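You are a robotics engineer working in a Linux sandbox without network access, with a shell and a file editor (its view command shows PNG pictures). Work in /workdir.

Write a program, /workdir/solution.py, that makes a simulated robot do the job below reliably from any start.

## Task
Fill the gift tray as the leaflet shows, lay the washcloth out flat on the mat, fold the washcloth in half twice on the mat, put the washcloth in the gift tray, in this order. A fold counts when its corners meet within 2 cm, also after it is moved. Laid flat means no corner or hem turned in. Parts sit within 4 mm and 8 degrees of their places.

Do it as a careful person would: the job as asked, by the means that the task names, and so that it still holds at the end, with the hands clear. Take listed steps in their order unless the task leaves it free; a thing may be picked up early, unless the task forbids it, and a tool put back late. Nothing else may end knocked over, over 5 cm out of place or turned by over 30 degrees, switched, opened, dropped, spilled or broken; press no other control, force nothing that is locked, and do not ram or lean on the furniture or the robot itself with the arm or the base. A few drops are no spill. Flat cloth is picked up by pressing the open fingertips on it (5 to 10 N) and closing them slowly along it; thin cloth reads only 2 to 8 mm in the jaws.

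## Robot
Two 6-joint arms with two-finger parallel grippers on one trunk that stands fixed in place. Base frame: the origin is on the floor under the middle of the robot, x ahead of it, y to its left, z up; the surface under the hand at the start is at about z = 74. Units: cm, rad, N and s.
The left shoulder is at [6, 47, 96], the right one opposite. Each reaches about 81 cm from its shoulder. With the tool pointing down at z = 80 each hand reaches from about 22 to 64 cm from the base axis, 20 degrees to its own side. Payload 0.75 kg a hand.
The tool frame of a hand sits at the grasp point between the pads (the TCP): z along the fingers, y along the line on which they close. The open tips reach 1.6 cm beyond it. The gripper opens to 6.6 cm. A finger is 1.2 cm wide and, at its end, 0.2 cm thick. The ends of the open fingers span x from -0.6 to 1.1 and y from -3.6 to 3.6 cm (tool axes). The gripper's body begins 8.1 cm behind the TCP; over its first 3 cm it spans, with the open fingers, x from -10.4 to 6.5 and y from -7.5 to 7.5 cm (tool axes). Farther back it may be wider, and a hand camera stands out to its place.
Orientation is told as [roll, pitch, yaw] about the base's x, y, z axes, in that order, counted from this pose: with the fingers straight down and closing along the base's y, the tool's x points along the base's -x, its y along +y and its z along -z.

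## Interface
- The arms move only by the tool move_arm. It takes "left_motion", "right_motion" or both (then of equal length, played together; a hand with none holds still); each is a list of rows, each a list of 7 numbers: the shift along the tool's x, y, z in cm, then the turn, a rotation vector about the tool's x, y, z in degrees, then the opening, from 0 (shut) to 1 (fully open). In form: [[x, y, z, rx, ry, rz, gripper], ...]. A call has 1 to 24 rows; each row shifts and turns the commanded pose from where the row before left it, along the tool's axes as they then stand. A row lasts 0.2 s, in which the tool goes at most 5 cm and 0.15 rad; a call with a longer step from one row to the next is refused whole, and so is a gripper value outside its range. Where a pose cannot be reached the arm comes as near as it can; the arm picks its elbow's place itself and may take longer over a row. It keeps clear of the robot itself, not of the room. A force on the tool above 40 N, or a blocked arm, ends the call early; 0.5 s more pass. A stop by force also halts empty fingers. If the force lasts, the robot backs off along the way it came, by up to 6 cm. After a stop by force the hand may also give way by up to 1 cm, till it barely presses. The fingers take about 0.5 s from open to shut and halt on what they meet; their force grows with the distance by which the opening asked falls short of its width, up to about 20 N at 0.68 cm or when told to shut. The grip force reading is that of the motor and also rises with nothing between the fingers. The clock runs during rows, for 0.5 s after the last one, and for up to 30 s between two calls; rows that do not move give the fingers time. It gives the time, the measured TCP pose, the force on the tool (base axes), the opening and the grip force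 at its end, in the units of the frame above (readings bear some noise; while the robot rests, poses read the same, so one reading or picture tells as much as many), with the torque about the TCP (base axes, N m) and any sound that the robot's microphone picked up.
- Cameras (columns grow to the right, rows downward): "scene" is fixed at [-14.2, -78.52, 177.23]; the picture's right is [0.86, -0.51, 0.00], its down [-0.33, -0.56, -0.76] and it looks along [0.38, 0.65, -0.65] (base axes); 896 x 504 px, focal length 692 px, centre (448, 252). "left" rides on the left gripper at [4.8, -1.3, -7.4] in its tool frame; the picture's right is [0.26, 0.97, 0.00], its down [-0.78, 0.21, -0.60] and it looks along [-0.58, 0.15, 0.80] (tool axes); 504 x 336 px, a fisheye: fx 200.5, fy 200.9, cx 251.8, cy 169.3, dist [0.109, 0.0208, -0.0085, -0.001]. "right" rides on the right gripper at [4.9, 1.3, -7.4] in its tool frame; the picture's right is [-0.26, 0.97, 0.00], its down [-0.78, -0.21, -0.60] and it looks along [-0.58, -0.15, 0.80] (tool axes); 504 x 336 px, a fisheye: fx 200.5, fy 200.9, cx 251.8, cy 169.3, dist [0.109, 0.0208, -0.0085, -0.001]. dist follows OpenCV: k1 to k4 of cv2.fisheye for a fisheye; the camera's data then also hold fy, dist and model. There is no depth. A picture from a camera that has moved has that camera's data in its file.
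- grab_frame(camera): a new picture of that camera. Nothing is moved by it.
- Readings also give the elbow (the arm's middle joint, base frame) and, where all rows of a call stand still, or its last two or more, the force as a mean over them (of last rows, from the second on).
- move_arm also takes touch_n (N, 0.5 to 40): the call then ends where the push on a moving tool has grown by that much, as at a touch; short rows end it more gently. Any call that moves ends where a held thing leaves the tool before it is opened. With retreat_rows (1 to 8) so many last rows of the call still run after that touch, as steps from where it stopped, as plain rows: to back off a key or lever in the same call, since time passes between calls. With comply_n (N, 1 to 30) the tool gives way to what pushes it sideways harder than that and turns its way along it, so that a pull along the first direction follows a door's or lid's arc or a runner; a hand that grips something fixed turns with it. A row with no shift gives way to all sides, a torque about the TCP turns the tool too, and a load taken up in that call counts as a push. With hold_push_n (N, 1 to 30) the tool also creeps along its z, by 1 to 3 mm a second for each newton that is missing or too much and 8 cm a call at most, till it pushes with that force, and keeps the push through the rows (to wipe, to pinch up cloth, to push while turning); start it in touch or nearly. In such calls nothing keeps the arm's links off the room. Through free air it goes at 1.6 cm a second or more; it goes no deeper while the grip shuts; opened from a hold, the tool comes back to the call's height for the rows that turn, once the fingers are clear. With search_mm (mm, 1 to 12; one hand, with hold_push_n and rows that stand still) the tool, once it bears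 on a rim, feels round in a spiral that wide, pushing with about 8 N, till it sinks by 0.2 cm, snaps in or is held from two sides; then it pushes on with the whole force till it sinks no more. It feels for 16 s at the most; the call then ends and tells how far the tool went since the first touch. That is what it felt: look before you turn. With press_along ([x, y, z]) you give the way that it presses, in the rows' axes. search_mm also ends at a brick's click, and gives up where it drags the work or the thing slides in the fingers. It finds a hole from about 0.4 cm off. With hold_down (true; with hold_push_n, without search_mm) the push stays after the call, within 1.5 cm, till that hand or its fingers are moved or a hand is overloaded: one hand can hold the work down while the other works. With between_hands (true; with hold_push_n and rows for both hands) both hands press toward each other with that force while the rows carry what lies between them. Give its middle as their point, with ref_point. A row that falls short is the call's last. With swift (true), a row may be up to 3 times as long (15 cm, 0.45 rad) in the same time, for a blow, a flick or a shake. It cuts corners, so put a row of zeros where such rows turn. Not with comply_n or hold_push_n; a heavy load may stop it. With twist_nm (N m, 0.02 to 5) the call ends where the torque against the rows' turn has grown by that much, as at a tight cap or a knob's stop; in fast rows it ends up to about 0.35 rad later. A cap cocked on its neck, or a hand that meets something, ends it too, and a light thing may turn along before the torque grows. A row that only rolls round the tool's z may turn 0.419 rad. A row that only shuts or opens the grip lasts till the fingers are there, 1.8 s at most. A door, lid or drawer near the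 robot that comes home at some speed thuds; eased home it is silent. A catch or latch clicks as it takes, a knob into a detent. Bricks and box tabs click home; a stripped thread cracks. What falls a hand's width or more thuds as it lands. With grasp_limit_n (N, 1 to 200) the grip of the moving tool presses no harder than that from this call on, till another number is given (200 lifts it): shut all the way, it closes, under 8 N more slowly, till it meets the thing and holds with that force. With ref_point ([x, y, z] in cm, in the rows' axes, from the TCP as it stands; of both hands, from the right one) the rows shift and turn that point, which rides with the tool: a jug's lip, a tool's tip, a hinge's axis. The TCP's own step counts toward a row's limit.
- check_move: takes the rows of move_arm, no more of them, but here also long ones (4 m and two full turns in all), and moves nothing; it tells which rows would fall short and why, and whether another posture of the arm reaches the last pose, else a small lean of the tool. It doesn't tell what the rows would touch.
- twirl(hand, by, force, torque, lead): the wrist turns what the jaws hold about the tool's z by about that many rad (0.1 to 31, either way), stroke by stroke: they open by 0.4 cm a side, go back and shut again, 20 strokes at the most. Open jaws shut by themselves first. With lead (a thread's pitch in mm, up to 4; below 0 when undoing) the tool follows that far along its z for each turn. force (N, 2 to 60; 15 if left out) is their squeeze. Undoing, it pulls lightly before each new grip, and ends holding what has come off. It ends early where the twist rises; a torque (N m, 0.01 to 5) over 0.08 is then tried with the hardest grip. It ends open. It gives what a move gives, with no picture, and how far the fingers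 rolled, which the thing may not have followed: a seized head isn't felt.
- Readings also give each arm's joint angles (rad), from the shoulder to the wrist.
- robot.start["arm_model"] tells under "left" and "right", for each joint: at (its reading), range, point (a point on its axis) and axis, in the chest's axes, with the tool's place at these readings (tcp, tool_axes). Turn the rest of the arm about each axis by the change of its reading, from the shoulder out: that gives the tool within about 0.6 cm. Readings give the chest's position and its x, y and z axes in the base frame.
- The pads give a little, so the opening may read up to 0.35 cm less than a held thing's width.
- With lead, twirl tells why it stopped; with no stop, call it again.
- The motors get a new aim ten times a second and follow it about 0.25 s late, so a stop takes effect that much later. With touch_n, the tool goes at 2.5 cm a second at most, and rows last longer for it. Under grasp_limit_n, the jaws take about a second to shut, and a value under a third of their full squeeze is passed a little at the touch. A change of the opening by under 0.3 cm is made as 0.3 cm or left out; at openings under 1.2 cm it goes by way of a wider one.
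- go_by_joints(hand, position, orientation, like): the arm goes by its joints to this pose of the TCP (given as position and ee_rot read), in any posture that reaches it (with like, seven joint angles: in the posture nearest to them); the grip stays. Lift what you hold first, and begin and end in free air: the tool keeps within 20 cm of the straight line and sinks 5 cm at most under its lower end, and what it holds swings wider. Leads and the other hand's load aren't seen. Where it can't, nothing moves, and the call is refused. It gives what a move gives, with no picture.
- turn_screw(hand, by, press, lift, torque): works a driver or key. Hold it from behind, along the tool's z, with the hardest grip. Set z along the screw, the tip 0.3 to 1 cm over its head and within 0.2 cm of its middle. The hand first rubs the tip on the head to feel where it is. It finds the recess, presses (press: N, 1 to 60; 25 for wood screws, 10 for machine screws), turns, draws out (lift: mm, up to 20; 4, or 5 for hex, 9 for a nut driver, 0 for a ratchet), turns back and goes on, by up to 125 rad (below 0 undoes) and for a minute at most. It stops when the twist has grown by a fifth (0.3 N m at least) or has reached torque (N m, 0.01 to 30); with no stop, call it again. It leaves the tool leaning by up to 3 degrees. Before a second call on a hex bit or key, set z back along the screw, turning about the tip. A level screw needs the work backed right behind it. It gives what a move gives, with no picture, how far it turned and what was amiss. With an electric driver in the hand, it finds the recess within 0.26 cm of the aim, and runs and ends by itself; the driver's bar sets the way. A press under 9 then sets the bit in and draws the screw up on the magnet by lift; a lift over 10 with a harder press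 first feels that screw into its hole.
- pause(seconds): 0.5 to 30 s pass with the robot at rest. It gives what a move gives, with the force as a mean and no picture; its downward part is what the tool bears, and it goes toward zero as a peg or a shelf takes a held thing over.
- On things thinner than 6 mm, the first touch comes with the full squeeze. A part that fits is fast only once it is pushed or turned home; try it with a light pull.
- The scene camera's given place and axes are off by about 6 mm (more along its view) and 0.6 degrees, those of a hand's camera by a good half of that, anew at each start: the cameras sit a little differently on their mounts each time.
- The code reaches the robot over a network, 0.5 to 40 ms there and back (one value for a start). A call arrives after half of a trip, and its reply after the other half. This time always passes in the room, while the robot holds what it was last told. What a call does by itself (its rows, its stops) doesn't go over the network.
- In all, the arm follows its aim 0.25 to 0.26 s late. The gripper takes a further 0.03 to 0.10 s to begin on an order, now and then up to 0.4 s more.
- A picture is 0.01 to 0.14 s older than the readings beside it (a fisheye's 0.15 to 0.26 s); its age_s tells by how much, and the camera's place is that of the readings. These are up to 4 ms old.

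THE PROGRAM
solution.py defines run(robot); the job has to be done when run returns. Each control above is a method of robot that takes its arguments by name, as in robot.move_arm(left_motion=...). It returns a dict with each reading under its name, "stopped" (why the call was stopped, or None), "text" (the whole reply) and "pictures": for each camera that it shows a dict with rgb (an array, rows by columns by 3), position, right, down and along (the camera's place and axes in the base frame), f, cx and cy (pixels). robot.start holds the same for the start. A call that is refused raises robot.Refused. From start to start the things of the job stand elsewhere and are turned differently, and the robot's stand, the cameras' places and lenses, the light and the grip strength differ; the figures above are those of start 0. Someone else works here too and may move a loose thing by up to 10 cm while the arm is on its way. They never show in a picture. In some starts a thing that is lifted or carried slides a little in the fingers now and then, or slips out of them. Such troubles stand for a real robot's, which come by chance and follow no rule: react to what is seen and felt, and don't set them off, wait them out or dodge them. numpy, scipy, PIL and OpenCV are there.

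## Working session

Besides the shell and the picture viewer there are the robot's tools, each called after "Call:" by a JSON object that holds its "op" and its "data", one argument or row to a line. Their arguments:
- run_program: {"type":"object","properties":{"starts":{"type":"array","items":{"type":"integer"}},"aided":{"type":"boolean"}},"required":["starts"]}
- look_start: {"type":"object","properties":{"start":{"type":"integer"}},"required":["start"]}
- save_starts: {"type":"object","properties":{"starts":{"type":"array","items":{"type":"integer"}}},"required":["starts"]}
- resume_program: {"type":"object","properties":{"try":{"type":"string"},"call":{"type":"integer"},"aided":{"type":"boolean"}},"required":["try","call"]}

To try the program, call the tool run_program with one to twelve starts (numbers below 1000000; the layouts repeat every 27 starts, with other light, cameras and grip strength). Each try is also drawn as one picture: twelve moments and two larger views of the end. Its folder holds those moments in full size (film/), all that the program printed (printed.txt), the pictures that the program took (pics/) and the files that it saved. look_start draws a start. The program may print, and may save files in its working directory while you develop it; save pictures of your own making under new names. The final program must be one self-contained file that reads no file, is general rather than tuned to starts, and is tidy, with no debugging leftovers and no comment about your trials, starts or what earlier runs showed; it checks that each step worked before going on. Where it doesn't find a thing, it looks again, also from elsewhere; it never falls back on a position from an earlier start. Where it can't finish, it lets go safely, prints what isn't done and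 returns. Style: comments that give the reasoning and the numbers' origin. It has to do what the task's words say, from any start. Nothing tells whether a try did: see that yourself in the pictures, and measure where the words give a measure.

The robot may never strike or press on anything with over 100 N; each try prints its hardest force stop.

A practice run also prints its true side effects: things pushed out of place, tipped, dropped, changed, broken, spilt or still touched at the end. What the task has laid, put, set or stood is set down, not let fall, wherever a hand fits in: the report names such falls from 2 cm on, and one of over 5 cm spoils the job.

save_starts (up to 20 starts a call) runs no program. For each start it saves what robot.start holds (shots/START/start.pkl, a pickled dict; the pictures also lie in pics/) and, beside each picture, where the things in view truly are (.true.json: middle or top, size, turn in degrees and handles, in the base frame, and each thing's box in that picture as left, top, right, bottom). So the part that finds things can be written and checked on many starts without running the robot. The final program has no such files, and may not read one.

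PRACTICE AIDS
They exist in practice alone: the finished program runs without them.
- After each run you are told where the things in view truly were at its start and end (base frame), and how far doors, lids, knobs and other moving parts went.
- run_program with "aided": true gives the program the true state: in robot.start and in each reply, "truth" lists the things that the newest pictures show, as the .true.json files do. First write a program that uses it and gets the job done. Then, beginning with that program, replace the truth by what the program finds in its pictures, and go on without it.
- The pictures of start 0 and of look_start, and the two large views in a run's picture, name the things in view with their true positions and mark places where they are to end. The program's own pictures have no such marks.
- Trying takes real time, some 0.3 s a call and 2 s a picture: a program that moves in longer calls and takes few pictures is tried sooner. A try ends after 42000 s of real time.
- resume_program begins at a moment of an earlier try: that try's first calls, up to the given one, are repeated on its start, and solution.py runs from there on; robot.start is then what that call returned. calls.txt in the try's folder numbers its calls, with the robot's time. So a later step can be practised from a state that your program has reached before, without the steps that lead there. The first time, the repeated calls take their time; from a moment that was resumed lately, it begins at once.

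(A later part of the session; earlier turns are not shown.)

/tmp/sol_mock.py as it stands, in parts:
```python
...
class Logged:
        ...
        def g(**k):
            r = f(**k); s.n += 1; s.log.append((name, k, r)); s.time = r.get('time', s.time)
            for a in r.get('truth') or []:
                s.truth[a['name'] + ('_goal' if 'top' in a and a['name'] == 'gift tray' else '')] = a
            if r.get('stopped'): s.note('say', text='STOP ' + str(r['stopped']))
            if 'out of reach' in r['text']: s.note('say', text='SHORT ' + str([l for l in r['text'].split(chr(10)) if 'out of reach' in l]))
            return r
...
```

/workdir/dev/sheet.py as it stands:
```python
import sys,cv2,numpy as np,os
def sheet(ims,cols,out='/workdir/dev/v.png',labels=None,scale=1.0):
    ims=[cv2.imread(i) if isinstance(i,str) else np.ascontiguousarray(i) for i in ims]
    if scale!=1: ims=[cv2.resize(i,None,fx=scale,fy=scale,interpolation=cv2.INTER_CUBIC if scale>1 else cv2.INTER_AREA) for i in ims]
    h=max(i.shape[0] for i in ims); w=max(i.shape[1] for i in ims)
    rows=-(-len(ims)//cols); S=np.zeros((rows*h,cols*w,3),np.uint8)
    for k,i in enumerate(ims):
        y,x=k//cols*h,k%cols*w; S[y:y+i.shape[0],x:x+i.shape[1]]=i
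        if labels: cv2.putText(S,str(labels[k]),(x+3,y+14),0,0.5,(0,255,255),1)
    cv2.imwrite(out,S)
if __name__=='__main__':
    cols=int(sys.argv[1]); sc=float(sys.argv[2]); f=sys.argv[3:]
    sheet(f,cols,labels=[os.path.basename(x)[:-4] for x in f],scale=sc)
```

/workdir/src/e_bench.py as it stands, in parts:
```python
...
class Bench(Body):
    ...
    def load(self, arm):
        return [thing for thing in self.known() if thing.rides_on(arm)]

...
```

```bash
cd /workdir; cat dev/t_e11.py; cat dev/rd.py | head -40
```

```text
import sys,pickle,numpy as np
from scipy.spatial.distance import cdist
np.set_printoptions(precision=1,suppress=True,linewidth=220)
skip=('seen','pressed','apex','over','back','hang','opened','laid1','turned')
if sys.argv[1]=='-a': skip=('seen',); del sys.argv[1]
for run in sys.argv[1:]:
    log=pickle.load(open(f'/workdir/runs/{run}/log.pkl','rb')); print('==',run); ref=None
    for name,k,r in log:
        if name!='note': continue
        if k['tag']=='say' and any(w in k['text'] for w in ('LOST','UNFOLD','TEST','Trace','STOP','SHORT')): print('   ',k['n'],k['text'][:70].replace('\n',' '))
        if k['tag']!='state' or k['name'] in skip: continue
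        C=np.array(k['C']); g=cdist(C[:,:2],C[:,:2]); s=f"{k['n']:3d} t{k['time']:.0f} {k['name']:7s}"
        if k['name']=='FLAT': print(s,k['open']); continue
        u=np.array(k['d']); v=np.cross([0,0,1],u)
        if k['name'] in('fold1','laid1','turned'):
            o=np.argsort(C@v); d=[]
            for a,b in (o[:2],o[2:]):
                if C[a,2]>C[b,2]: a,b=b,a
                e=C[b]-C[a]; d.append(np.array([e@u,e@v,e[2]]))
            print(s,*d,'skew',k.get('skew'),'stray',round(k.get('stray',0),1)); continue
        if k['name']=='before':
            A=k['box'][0]; o=np.argsort(np.linalg.norm((C-A)[:,:2],axis=1)); o=[*sorted(o[:2],key=lambda i:-C[i,2]),*sorted(o[2:],key=lambda i:-C[i,2])]; ref=A; order=o
            s+=f" {k['variant']} {k['grasp']} apex {k['apex']} inset {k['inset']}\n             "
        if k['name']=='fold2' or k['name'][0]=='c':
            if k['name']=='fold2': ref=C.mean(0)
            w=v
        else: w=-np.array(k['h'])
        L=np.c_[(C-ref)@u,(C-ref)@w,C[:,2]-74.2][order]
        tips=' '.join(f"[{(t-ref)@u:.1f} {(t-ref)@w:.1f} {t[2]-74.2:.1f}]" for t in k.get('tips',{}).values())
        print(s,f"gap {g.max():4.1f}",' '.join(f"({a:.1f} {b:.1f} {c:.1f})" for a,b,c in L),tips,*[f"{key}={np.round(k[key],2).tolist()}" for key in ('w','kind') if key in k],*([f"F={np.round(k['F']).astype(int).tolist()}"] if k['name'] in('pressed','shut','cshut') else []))
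import sys,pickle,glob; sys.path.insert(0,'/workdir/dev')
import os,time
SRC=sorted(glob.glob('/workdir/src/[a-y]_*.py'))
exec(''.join(open(f).read() for f in SRC))
from sheet import sheet
np.set_printoptions(precision=2,suppress=True,linewidth=200)
def rd(run): return pickle.load(open(f'/workdir/runs/{run}/log.pkl','rb'))
def calls(log): return [e for e in log if e[0] not in ('note','start')]
def tdict(tr): return {a['name']+('_goal' if 'top' in a and a['name']=='gift tray' else ''):a for a in tr or []}
def views(log, final=True, only=None):
    """Views of a log; calibration pictures get the final calibration"""
    st=log[0][2]; arms={h:Arm(h,st) for h in ('left','right')}; out=[]; tr=tdict(st.get('truth'))
    cal=[k for n,k,r in log if n=='note' and k['tag']=='cal']
    for n,k,r in log:
        if r.get('truth'): tr={**tr,**tdict(r['truth'])}
        if n=='grab_frame': pic=r['pictures'][k['camera']]
        if n=='note' and k['tag']=='view' and (only is None or k['n'] in only):
            a=arms[k['arm']]; a.q=k['q']; a.errors=k['errors']; a.mounts=k['mounts']; a.width=k['width']
            if final and cal and k['n']<=cal[0]['n']: a.errors=cal[0]['errors'][a.name]; a.mounts=cal[0]['mounts'][a.name]
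            v=View(pic,a.tool@a.mount(),a); v.balance(k['colour']); v.truth=tr; v.n=k['n']; v.width=a.width; out.append(v)
    return out
def bgr(v): return np.uint8(v.rgb[:,:,::-1]).copy()
def TPv(v,name): a=v.truth[name]; return upright(*a['centre'],a.get('yaw',0))
def rectify(v,F,xr,yr,res,z=0):
    X,Y=np.meshgrid(np.arange(xr[0],xr[1],res),np.arange(yr[1],yr[0],-res))
    uv=v.project(apply(F,np.stack([X,Y,np.full_like(X,z)],-1))).astype(np.float32)
    return cv2.remap(bgr(v),uv[...,0],uv[...,1],cv2.INTER_CUBIC)
def says(run, grep=''):
    for n,k,r in rd(run):
        if n=='note' and k['tag']=='say' and grep in k['text']: print(f"[{k['n']} t{k['time']:.0f}]",k['text'])
def shots(log):
    """(call number, camera, picture, scene tag)"""
    out=[]; n=0
    for i,(nm,k,r) in enumerate(log):
        if nm in('note','start'): continue
        n+=1
        if nm=='grab_frame':
            nx=log[i+1][1] if i+1<len(log) else {}
            out.append((n,k['camera'],r['pictures'][k['camera']],nx.get('name','')))
    return out
```

```bash
cd /workdir; cat > dev/t_e12.py <<'EOF'
import sys,pickle,numpy as np
from scipy.spatial.distance import cdist
np.set_printoptions(precision=1,suppress=True,linewidth=220)
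show=('FLAT','fold1','fold2','cdone')
if sys.argv[1]=='-f': show=('FLAT','fold1','before','pressed','shut','lifted','goal','over','down','released','fold2'); del sys.argv[1]
elif sys.argv[1]=='-c': show=('fold2','cbefore','cpressed','cshut','chang','claid','copened','cdone'); del sys.argv[1]
for run in sys.argv[1:]:
    log=pickle.load(open(f'/workdir/runs/{run}/log.pkl','rb')); print('==',run); ref=None
    S=[k for name,k,r in log if name=='note']
    for i,k in enumerate(S):
        if k['tag']=='say' and any(w in k['text'] for w in ('LOST','UNFOLD','TEST','Trace','STOP','SHORT')): print('   ',k['n'],k['text'][:70].replace('\n',' '))
        if k['tag']!='state' or k['name']=='seen': continue
        C=np.array(k['C']); g=cdist(C[:,:2],C[:,:2]); s=f"{k['n']:3d} t{k['time']:.0f} {k['name']:8s}"
        if k['name']=='FLAT':
            if 'FLAT' in show: print(s,k['open'])
            continue
        if k['name']=='fold1':
            nx=[j for j in S[i:] if j['tag']=='state' and j['name']=='before']
            if nx: u=np.array(nx[0]['d']); w=-np.array(nx[0]['h'])
            else: u=np.array([0,-k['side'],0.]); w=np.array([-1.,0,0])
            o=np.argsort(C@u); order=[*sorted(o[:2],key=lambda i:-C[i,2]),*sorted(o[2:],key=lambda i:-C[i,2])]
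            d=[C[order[0]]-C[order[1]],C[order[2]]-C[order[3]]]
            if 'fold1' in show: print(s,'top-bottom A',np.array([d[0]@u,d[0]@w,d[0][2]]),'B',np.array([d[1]@u,d[1]@w,d[1][2]]),'side',k['side'],'arc',k['arc'],'stray',round(k['stray'],1), 'out',w.round(2))
            continue
        if k['name']=='before': ref=np.array(k['start']); u=np.array(k['d']); w=-np.array(k['h'])
        if k['name'] in('fold2','cbefore'): ref=C[order[3]].copy()
        if k['name'] not in show: continue
        L=np.c_[(C-ref)@u,(C-ref)@w,C[:,2]-74.2][order]
        t=k.get('tip'); tips='' if t is None else f"[{(t-ref)@u:.1f} {(t-ref)@w:.1f} {t[2]-74.2:.1f}]"
        if 'goal' in k: t=np.array(k['goal']); tips+=f" goal[{(t-ref)@u:.1f} {(t-ref)@w:.1f}]"
        print(s,f"gap {g.max():4.1f}",' '.join(f"({a:.1f} {b:.1f} {c:.1f})" for a,b,c in L),tips,*[f"{key}={np.round(k[key],2).tolist()}" for key in ('w','kind') if key in k],*([f"F={np.round(k['F']).astype(int).tolist()}"] if k['name'] in('pressed','shut','cshut','cpressed') else []))
EOF
python3 dev/t_e12.py $(cd runs; ls -d 023*)
```

```text
== 023_start244
115 t142 FLAT     1.0
131 t168 fold1    top-bottom A [0.7 1.7 0.2] B [ 0.6 -1.6  1.5] side -1 arc 0 stray 0.8 out [-1. -0.  0.]
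151 t196 fold2    gap  1.8 (1.2 0.3 2.0) (-0.2 -0.9 2.9) (0.7 -1.2 1.0) (0.0 0.0 0.3) 
173 t232 cdone    gap  2.2 (1.5 0.5 1.9) (0.1 0.2 2.7) (0.8 -1.6 0.9) (-0.2 -0.3 0.4) [-0.1 -1.3 10.9] w=6.59 kind=0
190 t258 cdone    gap  2.3 (1.2 1.0 0.4) (-0.2 1.0 1.8) (0.7 -0.7 0.6) (-0.7 -0.3 0.5) [-1.9 0.7 12.4] w=6.59 kind=1
216 t295 cdone    gap  5.9 (1.2 3.8 0.5) (-0.7 3.8 0.9) (1.5 1.3 0.3) (-3.9 3.4 0.3) [-5.5 1.0 12.4] w=6.59 kind=2
    219 UNFOLD
267 t371 FLAT     1.0
283 t395 fold1    top-bottom A [1.5 0.9 1.4] B [ 0.9 -1.9  0.5] side -1 arc 1 stray 0.9 out [-1. -0.  0.]
303 t423 fold2    gap  3.2 (3.2 -0.3 0.3) (2.9 -0.7 1.7) (1.1 -1.9 0.6) (0.0 0.0 0.3) 
322 t452 cdone    gap  2.8 (2.9 -0.5 0.3) (4.5 0.7 1.2) (2.8 -0.7 1.1) (1.8 1.4 0.3) [2.1 -0.8 12.3] w=6.59 kind=3
337 t477 cdone    gap  3.4 (3.3 -0.3 0.7) (3.4 -0.5 1.7) (0.9 -2.0 0.8) (-0.0 -0.6 0.3) [0.7 -1.8 11.2] w=6.59 kind=0
361 t508 cdone    gap  4.6 (3.1 2.1 0.3) (3.3 1.8 0.8) (0.4 0.8 0.8) (-1.2 2.4 1.1) [-0.5 0.0 12.6] w=6.59 kind=1
== 023_start245
127 t180 FLAT     1.0
142 t204 fold1    top-bottom A [1.  1.3 0.4] B [ 0.9 -2.1  0.3] side -1 arc 1 stray 1.0 out [-1. -0.  0.]
162 t232 fold2    gap  3.0 (3.0 -0.4 0.3) (2.5 -1.1 1.4) (1.1 -2.0 0.4) (0.0 0.0 0.3) 
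185 t266 cdone    gap  3.3 (2.4 0.8 0.6) (1.8 0.5 2.9) (0.8 -0.7 1.2) (-0.4 -0.9 0.3) [-1.3 -0.6 11.8] w=6.56 kind=1
202 t288 cdone    gap  4.9 (3.2 4.6 0.3) (1.3 4.0 2.0) (0.9 4.5 0.4) (-1.2 2.4 0.5) [-4.5 0.6 13.1] w=6.6 kind=2
    209 UNFOLD
279 t399 FLAT     0.99
294 t427 fold1    top-bottom A [0.5 1.2 1. ] B [ 0.8 -1.3  1. ] side -1 arc 0 stray 0.7 out [-1. -0.  0.]
314 t455 fold2    gap  3.0 (3.0 -0.1 0.9) (2.2 -1.1 2.1) (0.9 -1.2 0.8) (0.0 0.0 0.3) 
334 t489 cdone    gap  2.6 (3.1 -0.6 1.4) (1.2 -1.2 3.7) (0.9 -1.9 1.1) (1.0 -1.8 0.3) [1.3 -1.5 10.9] w=6.6 kind=0
    345 STOP stopped in row 2 (left hand): the held thing left the tool; the c
    345 LOST a hand was stopped on its way
== 023_start247
    89 LOST the left hand missed the cloth
149 t199 FLAT     1.0
165 t224 fold1    top-bottom A [-0.6 -1.1  0. ] B [ 1.2 -1.3  1.7] side 1 arc 0 stray 0.9 out [-1.  0.  0.]
185 t252 fold2    gap  3.6 (2.6 -1.4 2.2) (3.5 -0.7 1.7) (1.1 -0.9 0.9) (0.0 0.0 0.3) 
    201 STOP stopped in row 4 (right hand): the held thing left the tool; the 
    201 LOST a hand was stopped on its way
    244 LOST the left hand missed the cloth
323 t442 FLAT     1.0
339 t474 fold1    top-bottom A [1.3 1.5 0.2] B [-1.4  1.7  0. ] side 1 arc 1 stray 1.2 out [-1. -0.  0.]
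359 t502 fold2    gap  2.7 (1.1 1.2 1.4) (-0.6 -0.9 3.2) (-1.5 1.6 0.8) (0.0 0.0 0.6) 
381 t533 cdone    gap  3.3 (0.6 3.5 1.6) (-0.1 1.4 2.8) (-2.4 3.7 1.6) (-0.8 2.5 0.9) [-2.9 1.1 12.5] w=6.61 kind=1
398 t556 cdone    gap  9.0 (1.5 2.4 1.1) (-0.1 1.8 2.2) (-7.2 4.8 0.5) (1.0 1.2 0.3) [-6.0 0.6 12.6] w=6.61 kind=2
== 023_start253
113 t141 FLAT     1.0
128 t165 fold1    top-bottom A [0.9 1.8 0.1] B [ 0.8 -1.4  1.9] side -1 arc 1 stray 0.9 out [-1.  0. -0.]
148 t193 fold2    gap  3.1 (3.1 0.1 1.1) (2.6 -1.4 2.4) (1.1 -0.9 0.8) (0.0 0.0 0.3) 
170 t228 cdone    gap  3.4 (4.1 1.5 0.3) (4.4 0.7 1.9) (2.3 0.3 0.3) (1.0 0.7 0.3) [1.9 -1.2 13.0] w=6.6 kind=3
185 t253 cdone    gap  3.9 (3.6 1.2 1.5) (3.4 0.4 2.2) (1.2 -0.5 1.0) (0.3 -0.8 0.7) [1.6 -1.2 11.4] w=6.6 kind=0
    194 UNFOLD
241 t331 FLAT     1.0
256 t362 fold1    top-bottom A [-0.8 -1.4  0. ] B [ 0.6 -1.   0.5] side -1 arc 0 stray 0.7 out [-1.  0. -0.]
276 t390 fold2    gap  1.6 (0.6 -1.0 3.0) (1.6 -0.2 2.5) (0.6 -1.0 0.7) (0.0 0.0 0.3) 
298 t422 cdone    gap  2.9 (0.7 0.8 2.6) (2.1 0.5 2.3) (0.9 0.4 0.6) (-0.4 2.0 0.3) [-5.7 -0.7 12.3] w=6.6 kind=2
316 t450 cdone    gap  2.9 (1.8 -1.0 2.6) (3.0 -1.3 1.1) (1.3 -1.4 0.3) (0.3 -0.3 0.3) [0.9 -0.7 11.5] w=6.6 kind=3
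339 t484 cdone    gap  2.8 (1.2 0.0 2.4) (2.7 -0.8 1.2) (0.6 -1.7 0.4) (-0.1 -1.1 0.5) [0.9 -1.7 10.9] w=6.6 kind=0
== 023_start254
    61 LOST the cloth's tip is out of reach
139 t188 FLAT     1.0
154 t211 fold1    top-bottom A [0.7 1.1 1.1] B [2.1 1.6 0.9] side -1 arc 0 stray 0.9 out [-1.  0. -0.]
174 t244 fold2    gap  4.3 (3.9 1.7 0.3) (2.8 1.1 1.9) (1.8 1.7 0.6) (0.0 0.0 0.2) 
    181 UNFOLD
250 t358 FLAT     1.0
265 t390 fold1    top-bottom A [0.8 1.3 1.4] B [ 0.7 -1.   0.5] side -1 arc 1 stray 0.9 out [-1.  0. -0.]
285 t418 fold2    gap  2.5 (2.5 -0.3 0.3) (1.9 -0.9 2.1) (0.8 -1.0 0.8) (0.0 0.0 0.3) 
308 t455 cdone    gap  2.4 (3.9 0.5 0.1) (3.3 0.6 2.2) (2.3 0.0 0.3) (1.6 1.0 0.3) [1.0 -1.1 11.5] w=6.56 kind=3
324 t481 cdone    gap  2.2 (2.6 -0.8 0.1) (2.0 -0.1 1.9) (1.5 -2.2 0.5) (0.9 -1.8 0.3) [0.7 -1.9 10.5] w=6.6 kind=0
350 t517 cdone    gap  2.5 (2.4 3.2 1.7) (1.3 3.6 3.4) (0.8 2.0 1.8) (0.1 2.1 0.5) [-1.8 0.9 12.3] w=6.56 kind=1
== 023_start256
154 t214 FLAT     1.0
169 t241 fold1    top-bottom A [0.4 1.1 0.1] B [ 0.5 -1.2  0.4] side 1 arc 1 stray 0.5 out [-1. -0.  0.]
189 t270 fold2    gap  4.1 (3.9 -1.0 0.7) (2.7 -1.7 2.0) (0.6 -1.0 0.8) (0.0 0.0 0.5) 
    196 UNFOLD
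285 t412 FLAT     1.0
300 t437 fold1    top-bottom A [-1.  -1.1  0. ] B [ 1.  -1.2  0.7] side 1 arc 0 stray 0.8 out [-1.  0.  0.]
320 t465 fold2    gap  3.6 (2.7 -1.8 2.1) (3.5 -1.0 1.7) (1.1 -1.1 0.8) (0.0 0.0 0.3) 
== 023_start258
127 t178 FLAT     1.0
142 t203 fold1    top-bottom A [0.6 1.2 0.7] B [0.8 0.1 0.3] side -1 arc 0 stray 0.8 out [-1.  0. -0.]
162 t232 fold2    gap  3.1 (3.1 -0.4 0.7) (1.7 -1.0 1.8) (0.8 0.1 0.7) (0.0 0.0 0.3) 
184 t264 cdone    gap  3.5 (3.1 0.9 0.5) (1.4 0.9 1.7) (0.7 1.9 0.6) (-0.3 1.9 0.3) [-4.3 -0.4 11.9] w=6.57 kind=2
201 t288 cdone    gap  8.0 (3.8 0.9 0.3) (2.4 1.0 1.3) (1.2 1.4 0.3) (-4.0 2.7 0.3) [2.1 -1.0 12.6] w=6.54 kind=3
    207 UNFOLD
    212 LOST unfold missed
270 t386 FLAT     1.0
286 t412 fold1    top-bottom A [-0.   0.8  0.4] B [-0.1 -0.4  1.2] side -1 arc 1 stray 0.4 out [-1.  0. -0.]
306 t441 fold2    gap  2.6 (2.6 -0.2 1.7) (0.4 0.0 3.4) (0.0 -0.4 0.9) (0.0 0.0 0.3) 
    322 STOP stopped in row 2 (left hand): the held thing left the tool; the c
    322 LOST a hand was stopped on its way
== 023_start262
157 t214 FLAT     0.98
172 t239 fold1    top-bottom A [0.6 0.9 0.3] B [ 0.5 -1.8  0.9] side -1 arc 1 stray 0.4 out [-1.  0. -0.]
192 t269 fold2    gap  2.6 (2.5 -0.2 0.9) (1.1 -0.2 1.7) (0.5 -1.8 0.7) (0.0 0.0 0.3) 
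    209 STOP stopped in row 2 (right hand): the held thing left the tool; the 
    209 LOST a hand was stopped on its way
    228 LOST the right hand missed the cloth
309 t432 FLAT     1.0
324 t461 fold1    top-bottom A [-2.4 -1.6  0.1] B [ 1.9 -2.4  1.1] side -1 arc 0 stray 1.9 out [-1. -0.  0.]
344 t490 fold2    gap  3.2 (2.4 -2.1 1.9) (2.1 -0.7 1.7) (2.1 -2.3 0.6) (0.0 0.0 0.3) 
367 t526 cdone    gap  3.8 (2.6 -0.9 1.7) (2.4 0.1 1.6) (2.3 -1.1 0.4) (-0.3 1.5 0.3) [-5.2 -1.1 11.9] w=6.6 kind=2
== 023_start269
135 t183 FLAT     1.0
150 t210 fold1    top-bottom A [-0.2  1.   0.9] B [0.4 0.2 0.7] side -1 arc 0 stray 0.7 out [-1. -0.  0.]
170 t238 fold2    gap  2.6 (2.5 -0.6 0.9) (0.9 -1.3 2.5) (0.4 0.2 0.9) (0.0 0.0 0.3) 
190 t270 cdone    gap 17.4 (3.0 -0.6 0.3) (1.9 -1.2 2.3) (1.4 -0.7 0.4) (-14.3 -2.0 0.3) [1.0 -1.3 11.0] w=6.6 kind=0
    193 UNFOLD
235 t336 FLAT     1.0
250 t364 fold1    top-bottom A [0.2 2.1 0.8] B [0.6 0.1 0.8] side -1 arc 1 stray 0.5 out [-1. -0.  0.]
270 t392 fold2    gap  3.3 (3.3 -0.5 0.3) (2.2 -1.8 2.6) (0.6 0.2 0.8) (0.0 0.0 0.3) 
292 t426 cdone    gap  3.0 (4.4 0.7 0.3) (3.7 -0.2 2.6) (1.6 1.5 0.9) (1.5 1.5 0.3) [1.6 -1.0 12.5] w=6.6 kind=3
307 t451 cdone    gap  2.4 (3.4 -0.7 1.2) (1.7 -1.6 3.5) (1.4 -1.2 0.9) (1.3 -1.8 0.4) [0.9 -1.9 11.5] w=6.6 kind=0
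331 t483 cdone    gap  2.6 (1.8 2.3 0.3) (0.3 1.3 2.5) (-0.5 1.7 0.7) (-0.4 1.0 0.4) [-2.1 0.5 12.6] w=6.58 kind=1
```

```bash
cd /workdir; python3 dev/t_e12.py -f 023_start244 023_start245 023_start253 023_start256 023_start269
```

```text
== 023_start244
115 t142 FLAT     1.0
131 t168 fold1    top-bottom A [0.7 1.7 0.2] B [ 0.6 -1.6  1.5] side -1 arc 0 stray 0.8 out [-1. -0.  0.]
134 t172 before   gap 29.8 (0.7 0.0 0.5) (-0.0 -1.7 0.3) (29.8 -1.8 1.9) (29.2 -0.2 0.4) [1.6 -1.7 11.9] w=4.61
137 t176 pressed  gap 29.8 (0.7 0.0 0.5) (-0.0 -1.7 0.3) (29.8 -1.8 1.9) (29.2 -0.2 0.4) [1.5 -5.4 0.4] w=4.58 F=[-2, -3, 13]
138 t177 shut     gap 29.1 (-0.6 -0.6 1.1) (-0.5 -2.1 0.8) (28.5 -1.4 1.9) (27.9 0.1 0.4) [1.8 -5.4 0.3] w=1.09 F=[0, 1, 7]
139 t179 lifted   gap 28.0 (0.5 -0.7 5.7) (0.5 -2.4 5.4) (28.5 -1.4 1.9) (27.9 0.1 0.4) [2.6 -5.7 4.5] w=1.06
141 t180 goal     gap 28.0 (0.6 -0.7 5.8) (0.5 -2.4 5.4) (28.5 -1.4 1.9) (27.9 0.1 0.4) [2.6 -5.7 4.6] goal[28.7 0.2] w=1.06
143 t187 over     gap  5.9 (23.3 0.4 7.1) (22.6 -1.4 6.9) (28.5 -1.4 1.9) (27.9 0.1 0.4) [24.3 -4.8 5.6] w=1.06
144 t188 down     gap  4.2 (25.6 0.3 4.1) (24.4 -1.6 3.9) (28.6 -1.2 1.4) (27.9 0.1 0.3) [25.7 -5.0 2.2] w=1.06
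146 t191 released gap  1.8 (29.1 0.4 2.0) (27.7 -0.8 2.9) (28.6 -1.1 1.0) (27.9 0.1 0.3) [27.0 -5.0 12.7] w=3.46
151 t196 fold2    gap  1.8 (1.2 0.3 2.0) (-0.2 -0.9 2.9) (0.7 -1.2 1.0) (0.0 0.0 0.3) 
    219 UNFOLD
267 t371 FLAT     1.0
283 t395 fold1    top-bottom A [1.5 0.9 1.4] B [ 0.9 -1.9  0.5] side -1 arc 1 stray 0.9 out [-1. -0.  0.]
286 t400 before   gap 30.3 (1.4 0.0 1.7) (-0.1 -0.8 0.3) (30.2 -2.0 0.8) (29.3 -0.0 0.3) [1.8 -1.9 12.1] w=4.58
289 t403 pressed  gap 30.2 (1.4 0.0 1.7) (-0.0 -0.8 0.3) (30.2 -2.0 0.8) (29.3 -0.0 0.3) [1.7 -5.5 0.4] w=4.64 F=[-5, -4, 8]
290 t405 shut     gap 29.4 (0.9 -0.4 2.8) (-0.9 -2.9 0.3) (28.5 -1.3 0.7) (27.4 0.6 0.3) [1.9 -5.7 0.4] w=0.7 F=[-1, 0, 5]
291 t406 lifted   gap 28.7 (2.5 -0.3 6.9) (-0.2 -2.4 3.8) (28.5 -1.3 0.7) (27.4 0.6 0.3) [2.3 -5.7 4.4] w=0.67
293 t407 goal     gap 28.7 (2.6 -0.3 7.0) (-0.2 -2.4 3.9) (28.5 -1.3 0.7) (27.4 0.6 0.3) [2.3 -5.7 4.4] goal[28.6 0.7] w=0.67
295 t414 over     gap  6.3 (26.6 0.5 8.0) (22.2 -1.4 5.7) (28.5 -1.3 0.7) (27.4 0.6 0.3) [24.6 -4.6 6.0] w=0.67
296 t416 down     gap  4.7 (28.4 0.1 4.8) (23.9 -1.3 2.5) (28.5 -1.3 0.7) (27.4 0.6 0.3) [26.0 -4.7 2.7] w=0.67
298 t419 released gap  3.2 (30.6 0.3 0.3) (30.3 -0.1 1.7) (28.5 -1.3 0.6) (27.4 0.6 0.3) [26.6 -4.3 12.4] w=3.46
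303 t423 fold2    gap  3.2 (3.2 -0.3 0.3) (2.9 -0.7 1.7) (1.1 -1.9 0.6) (0.0 0.0 0.3) 
== 023_start245
127 t180 FLAT     1.0
142 t204 fold1    top-bottom A [1.  1.3 0.4] B [ 0.9 -2.1  0.3] side -1 arc 1 stray 1.0 out [-1. -0.  0.]
145 t208 before   gap 30.1 (1.1 0.0 0.7) (0.1 -1.2 0.3) (30.2 -2.1 0.6) (29.3 0.0 0.3) [1.9 -2.2 12.4] w=4.58
148 t212 pressed  gap 30.1 (1.1 0.0 0.7) (0.1 -1.2 0.3) (30.2 -2.1 0.6) (29.3 0.0 0.3) [1.6 -5.6 0.3] w=4.62 F=[-1, -4, 12]
149 t213 shut     gap 29.2 (-0.1 -0.6 3.1) (-1.3 -3.0 0.1) (27.8 -1.5 0.5) (26.8 0.7 0.3) [1.6 -5.8 0.4] w=0.76 F=[-1, -2, 9]
150 t215 lifted   gap 27.7 (2.9 -0.3 7.1) (0.1 -2.1 4.1) (27.8 -1.5 0.5) (26.8 0.7 0.3) [2.6 -5.6 4.4] w=0.68
152 t216 goal     gap 27.7 (2.9 -0.3 7.2) (0.1 -2.2 4.1) (27.8 -1.5 0.5) (26.8 0.7 0.3) [2.6 -5.6 4.5] goal[28.0 0.7] w=0.68
154 t223 over     gap  6.1 (25.4 0.5 8.4) (21.7 -1.2 6.0) (27.8 -1.5 0.5) (26.8 0.7 0.3) [24.1 -4.9 6.1] w=0.68
155 t225 down     gap  4.3 (27.4 0.4 4.9) (23.6 -0.7 2.6) (27.9 -1.4 0.6) (26.8 0.7 0.3) [25.5 -4.8 2.8] w=0.68
157 t228 released gap  3.0 (29.8 0.3 0.3) (29.3 -0.5 1.4) (27.9 -1.4 0.4) (26.8 0.7 0.3) [26.3 -4.2 12.5] w=3.48
162 t232 fold2    gap  3.0 (3.0 -0.4 0.3) (2.5 -1.1 1.4) (1.1 -2.0 0.4) (0.0 0.0 0.3) 
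    209 UNFOLD
279 t399 FLAT     0.99
294 t427 fold1    top-bottom A [0.5 1.2 1. ] B [ 0.8 -1.3  1. ] side -1 arc 0 stray 0.7 out [-1. -0.  0.]
297 t431 before   gap 29.7 (0.7 0.2 1.3) (0.2 -1.0 0.3) (29.9 -1.7 1.3) (29.1 -0.4 0.3) [1.9 -1.9 12.3] w=4.56
300 t435 pressed  gap 29.7 (0.7 0.2 1.3) (0.2 -1.0 0.3) (29.9 -1.7 1.3) (29.1 -0.4 0.3) [1.7 -5.4 0.5] w=4.58 F=[-3, -6, 13]
301 t436 shut     gap 29.2 (-0.4 -0.7 3.3) (-0.9 -2.5 0.3) (28.3 -1.1 1.3) (27.5 0.1 0.3) [1.9 -5.5 0.5] w=0.96 F=[0, -2, 10]
302 t438 lifted   gap 28.3 (2.2 -0.4 7.6) (-0.0 -2.7 4.2) (28.3 -1.1 1.3) (27.5 0.1 0.3) [2.7 -5.5 4.4] w=0.76
304 t439 goal     gap 28.3 (2.2 -0.4 7.6) (-0.0 -2.7 4.2) (28.3 -1.1 1.3) (27.5 0.1 0.3) [2.7 -5.5 4.4] goal[28.4 0.2] w=0.76
306 t446 over     gap  6.7 (24.6 -0.0 8.4) (21.7 -2.0 5.4) (28.3 -1.1 1.3) (27.5 0.1 0.3) [24.0 -5.3 5.8] w=0.76
307 t447 down     gap  4.1 (27.5 -0.1 5.1) (24.2 -1.0 2.6) (28.3 -1.1 1.3) (27.5 0.1 0.3) [25.8 -4.9 2.5] w=0.76
309 t451 released gap  3.0 (30.5 -0.0 0.9) (29.7 -1.0 2.1) (28.4 -1.1 0.8) (27.5 0.1 0.3) [26.6 -4.5 12.5] w=3.44
314 t455 fold2    gap  3.0 (3.0 -0.1 0.9) (2.2 -1.1 2.1) (0.9 -1.2 0.8) (0.0 0.0 0.3) 
    345 STOP stopped in row 2 (left hand): the held thing left the tool; the c
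    345 LOST a hand was stopped on its way
== 023_start253
113 t141 FLAT     1.0
128 t165 fold1    top-bottom A [0.9 1.8 0.1] B [ 0.8 -1.4  1.9] side -1 arc 1 stray 0.9 out [-1.  0. -0.]
131 t170 before   gap 30.4 (0.7 -0.1 0.4) (-0.2 -1.9 0.3) (30.2 -1.5 2.2) (29.4 -0.1 0.3) [1.6 -2.1 12.3] w=4.56
134 t173 pressed  gap 30.3 (0.7 -0.2 0.5) (-0.1 -2.0 0.3) (30.2 -1.5 2.2) (29.4 -0.1 0.3) [1.7 -5.5 0.4] w=4.58 F=[-7, -6, 10]
135 t175 shut     gap 28.9 (-0.5 -1.0 2.5) (-0.2 -3.7 0.3) (28.4 -0.8 2.2) (27.5 0.5 0.3) [2.0 -5.9 0.4] w=0.56 F=[0, -1, 4]
136 t176 lifted   gap 27.8 (0.9 -0.4 6.5) (0.7 -3.2 4.0) (28.4 -0.8 2.2) (27.5 0.5 0.3) [2.5 -5.6 4.5] w=0.56
138 t177 goal     gap 27.7 (0.8 -0.4 6.5) (0.8 -3.2 4.1) (28.4 -0.8 2.2) (27.5 0.5 0.3) [2.6 -5.6 4.5] goal[28.6 0.5] w=0.56
140 t184 over     gap  5.8 (25.4 0.6 8.3) (22.8 -2.4 5.6) (28.4 -0.8 2.2) (27.5 0.5 0.3) [24.7 -4.9 6.0] w=0.56
141 t186 down     gap  4.8 (27.5 -0.2 5.4) (23.9 -2.4 2.4) (28.4 -0.7 1.8) (27.5 0.5 0.3) [25.7 -5.1 2.5] w=0.56
143 t189 released gap  3.1 (30.6 0.6 1.1) (30.1 -0.9 2.4) (28.6 -0.4 0.8) (27.5 0.5 0.3) [26.4 -4.8 12.3] w=3.44
148 t193 fold2    gap  3.1 (3.1 0.1 1.1) (2.6 -1.4 2.4) (1.1 -0.9 0.8) (0.0 0.0 0.3) 
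    194 UNFOLD
241 t331 FLAT     1.0
256 t362 fold1    top-bottom A [-0.8 -1.4  0. ] B [ 0.6 -1.   0.5] side -1 arc 0 stray 0.7 out [-1.  0. -0.]
259 t366 before   gap 30.0 (-0.1 -1.4 0.3) (0.7 -0.0 0.3) (29.9 -1.4 0.8) (29.3 -0.4 0.3) [1.9 -1.7 12.3] w=4.56
262 t370 pressed  gap 30.0 (-0.1 -1.4 0.3) (0.7 0.1 0.3) (29.9 -1.4 0.8) (29.3 -0.4 0.3) [1.7 -5.5 0.4] w=4.58 F=[-2, -4, 14]
263 t371 shut     gap 29.3 (-0.8 -2.7 0.3) (-0.5 -0.7 1.7) (28.4 -0.9 0.8) (27.9 0.1 0.3) [1.8 -5.5 0.4] w=0.96 F=[-2, -2, 10]
264 t373 lifted   gap 28.6 (-0.1 -2.8 3.9) (0.8 -0.6 5.8) (28.4 -0.9 0.8) (27.9 0.1 0.3) [2.5 -5.7 4.4] w=0.92
266 t374 goal     gap 28.6 (-0.1 -2.8 4.0) (0.8 -0.6 5.9) (28.4 -0.9 0.8) (27.9 0.1 0.3) [2.5 -5.7 4.4] goal[28.7 0.1] w=0.92
268 t381 over     gap  6.9 (21.7 -2.4 5.6) (23.5 0.2 7.1) (28.4 -0.9 0.8) (27.9 0.1 0.3) [24.4 -5.1 5.6] w=0.92
269 t382 down     gap  5.1 (23.4 -2.0 2.6) (25.4 0.3 3.4) (28.4 -0.9 0.7) (27.9 0.1 0.3) [25.8 -5.1 2.2] w=0.9
271 t385 released gap  1.6 (28.3 -0.8 3.0) (29.3 0.0 2.5) (28.3 -0.8 0.7) (27.7 0.2 0.3) [26.8 -4.9 12.4] w=3.52
276 t390 fold2    gap  1.6 (0.6 -1.0 3.0) (1.6 -0.2 2.5) (0.6 -1.0 0.7) (0.0 0.0 0.3) 
== 023_start256
154 t214 FLAT     1.0
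169 t241 fold1    top-bottom A [0.4 1.1 0.1] B [ 0.5 -1.2  0.4] side 1 arc 1 stray 0.5 out [-1. -0.  0.]
172 t246 before   gap 29.4 (0.5 -0.2 0.4) (0.2 -1.3 0.3) (29.6 -1.5 0.8) (29.1 -0.4 0.4) [2.0 -1.8 12.1] w=4.58
175 t250 pressed  gap 29.4 (0.5 -0.2 0.4) (0.2 -1.3 0.3) (29.6 -1.5 0.8) (29.1 -0.4 0.4) [1.5 -5.5 0.5] w=4.62 F=[-6, 6, 12]
176 t252 shut     gap 28.9 (-0.4 -1.3 2.8) (-0.7 -3.1 0.3) (28.2 -1.1 0.8) (27.5 0.1 0.4) [1.9 -6.0 0.5] w=0.82 F=[-1, 1, 6]
177 t253 lifted   gap 27.9 (0.8 -1.0 6.6) (0.3 -2.6 3.7) (28.2 -1.1 0.8) (27.5 0.1 0.4) [2.5 -5.7 4.5] w=0.76
179 t254 goal     gap 27.8 (0.9 -1.0 6.6) (0.4 -2.6 3.7) (28.2 -1.1 0.8) (27.5 0.1 0.4) [2.6 -5.6 4.5] goal[28.3 0.0] w=0.76
181 t261 over     gap  6.1 (23.9 -0.6 8.3) (22.3 -2.6 5.1) (28.2 -1.1 0.8) (27.5 0.1 0.4) [24.5 -5.6 6.1] w=0.74
182 t263 down     gap  4.9 (26.4 -0.8 5.4) (23.5 -2.5 2.5) (28.2 -1.0 0.7) (27.5 0.1 0.4) [25.6 -5.7 2.6] w=0.74
184 t266 released gap  4.1 (31.5 -0.9 0.7) (30.3 -1.6 2.0) (28.2 -0.9 0.8) (27.5 0.1 0.5) [26.4 -5.6 12.6] w=3.54
189 t270 fold2    gap  4.1 (3.9 -1.0 0.7) (2.7 -1.7 2.0) (0.6 -1.0 0.8) (0.0 0.0 0.5) 
    196 UNFOLD
285 t412 FLAT     1.0
300 t437 fold1    top-bottom A [-1.  -1.1  0. ] B [ 1.  -1.2  0.7] side 1 arc 0 stray 0.8 out [-1.  0.  0.]
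303 t441 before   gap 30.0 (0.2 -1.4 0.3) (1.2 -0.3 0.3) (30.2 -1.4 1.0) (29.2 -0.2 0.3) [1.8 -1.9 12.2] w=4.58
306 t445 pressed  gap 29.9 (0.3 -1.3 0.3) (1.3 -0.2 0.3) (30.2 -1.4 1.0) (29.2 -0.2 0.3) [1.6 -5.6 0.5] w=4.62 F=[-1, 4, 9]
307 t446 shut     gap 28.8 (-0.4 -2.2 0.5) (0.3 -1.1 2.8) (28.4 -0.9 1.0) (27.3 0.3 0.3) [1.8 -5.6 0.4] w=0.6 F=[-1, 1, 9]
308 t448 lifted   gap 27.7 (0.7 -1.9 4.4) (1.9 -0.9 7.0) (28.4 -0.9 1.0) (27.3 0.3 0.3) [2.5 -5.7 4.4] w=0.56
310 t449 goal     gap 27.7 (0.7 -2.0 4.5) (1.9 -0.9 7.0) (28.4 -0.9 1.0) (27.3 0.3 0.3) [2.6 -5.7 4.4] goal[28.5 0.3] w=0.56
312 t455 over     gap  6.3 (22.2 -1.8 6.0) (24.7 -0.1 8.1) (28.4 -0.9 1.0) (27.3 0.3 0.3) [24.1 -5.3 5.9] w=0.56
313 t457 down     gap  3.7 (24.7 -1.2 2.6) (27.5 -0.2 4.6) (28.4 -0.9 1.0) (27.3 0.3 0.3) [25.9 -5.1 2.4] w=0.56
315 t461 released gap  3.6 (30.0 -1.5 2.1) (30.8 -0.7 1.7) (28.4 -0.8 0.8) (27.3 0.3 0.3) [26.7 -5.2 12.5] w=3.46
320 t465 fold2    gap  3.6 (2.7 -1.8 2.1) (3.5 -1.0 1.7) (1.1 -1.1 0.8) (0.0 0.0 0.3) 
== 023_start269
135 t183 FLAT     1.0
150 t210 fold1    top-bottom A [-0.2  1.   0.9] B [0.4 0.2 0.7] side -1 arc 0 stray 0.7 out [-1. -0.  0.]
153 t215 before   gap 29.7 (0.1 -0.2 1.2) (0.3 -1.2 0.3) (29.8 -0.6 1.0) (29.4 -0.8 0.3) [2.1 -1.5 12.2] w=4.57
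156 t219 pressed  gap 29.7 (0.1 -0.2 1.2) (0.3 -1.2 0.3) (29.8 -0.6 1.0) (29.4 -0.8 0.3) [1.6 -5.5 0.4] w=4.61 F=[-1, -3, 12]
157 t220 shut     gap 28.7 (0.5 -1.3 4.1) (-0.4 -2.3 0.3) (28.2 0.1 1.0) (27.8 -0.1 0.3) [1.9 -5.5 0.3] w=0.99 F=[0, 0, 9]
158 t222 lifted   gap 27.4 (0.8 -1.1 7.1) (0.5 -2.2 4.2) (27.8 -0.0 1.0) (27.4 -0.2 0.3) [2.5 -5.6 4.4] w=0.82
160 t223 goal     gap 27.4 (0.8 -1.1 7.2) (0.5 -2.2 4.2) (27.8 -0.0 1.0) (27.4 -0.2 0.3) [2.6 -5.6 4.4] goal[27.8 -0.1] w=0.82
162 t230 over     gap  6.8 (22.2 -0.8 8.4) (21.4 -2.2 5.5) (27.8 -0.0 1.0) (27.4 -0.2 0.3) [23.5 -5.5 5.7] w=0.78
163 t231 down     gap  5.1 (24.4 -0.9 5.1) (23.1 -2.1 2.5) (27.8 -0.0 1.0) (27.4 -0.2 0.3) [25.0 -5.7 2.4] w=0.78
165 t234 released gap  2.6 (29.9 -0.9 0.9) (28.3 -1.5 2.5) (27.8 -0.0 0.9) (27.4 -0.2 0.3) [25.9 -5.4 12.3] w=3.49
170 t238 fold2    gap  2.6 (2.5 -0.6 0.9) (0.9 -1.3 2.5) (0.4 0.2 0.9) (0.0 0.0 0.3) 
    193 UNFOLD
235 t336 FLAT     1.0
250 t364 fold1    top-bottom A [0.2 2.1 0.8] B [0.6 0.1 0.8] side -1 arc 1 stray 0.5 out [-1. -0.  0.]
253 t369 before   gap 29.8 (0.2 -0.0 1.1) (0.0 -2.1 0.3) (29.7 -0.6 1.1) (29.1 -0.6 0.3) [1.9 -1.4 12.2] w=4.57
256 t372 pressed  gap 29.8 (0.2 -0.0 1.1) (0.0 -2.1 0.3) (29.7 -0.6 1.1) (29.1 -0.6 0.3) [1.5 -5.4 0.4] w=4.59 F=[-3, -3, 10]
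257 t374 shut     gap 27.8 (-0.3 -0.9 3.5) (-0.0 -3.1 0.3) (27.5 0.3 1.2) (26.9 0.2 0.3) [1.7 -5.7 0.3] w=0.8 F=[-1, 0, 7]
258 t375 lifted   gap 26.5 (1.1 -0.4 7.4) (1.2 -2.8 4.3) (27.5 0.3 1.2) (26.9 0.1 0.3) [2.6 -5.6 4.5] w=0.7
260 t376 goal     gap 26.5 (1.1 -0.4 7.5) (1.2 -2.8 4.4) (27.5 0.3 1.2) (26.9 0.1 0.3) [2.6 -5.6 4.6] goal[27.7 0.2] w=0.7
262 t383 over     gap  5.6 (24.5 0.5 8.5) (22.5 -2.2 5.8) (27.5 0.3 1.2) (26.9 0.1 0.3) [23.8 -5.0 5.9] w=0.7
263 t385 down     gap  4.4 (27.0 -0.1 5.2) (24.0 -2.3 2.4) (27.5 0.3 1.1) (26.9 0.1 0.3) [25.1 -5.1 2.4] w=0.7
265 t388 released gap  3.3 (30.2 -0.5 0.3) (29.1 -1.7 2.6) (27.5 0.3 0.8) (26.9 0.1 0.3) [26.0 -4.7 12.2] w=3.5
270 t392 fold2    gap  3.3 (3.3 -0.5 0.3) (2.2 -1.8 2.6) (0.6 0.2 0.8) (0.0 0.0 0.3) 
```

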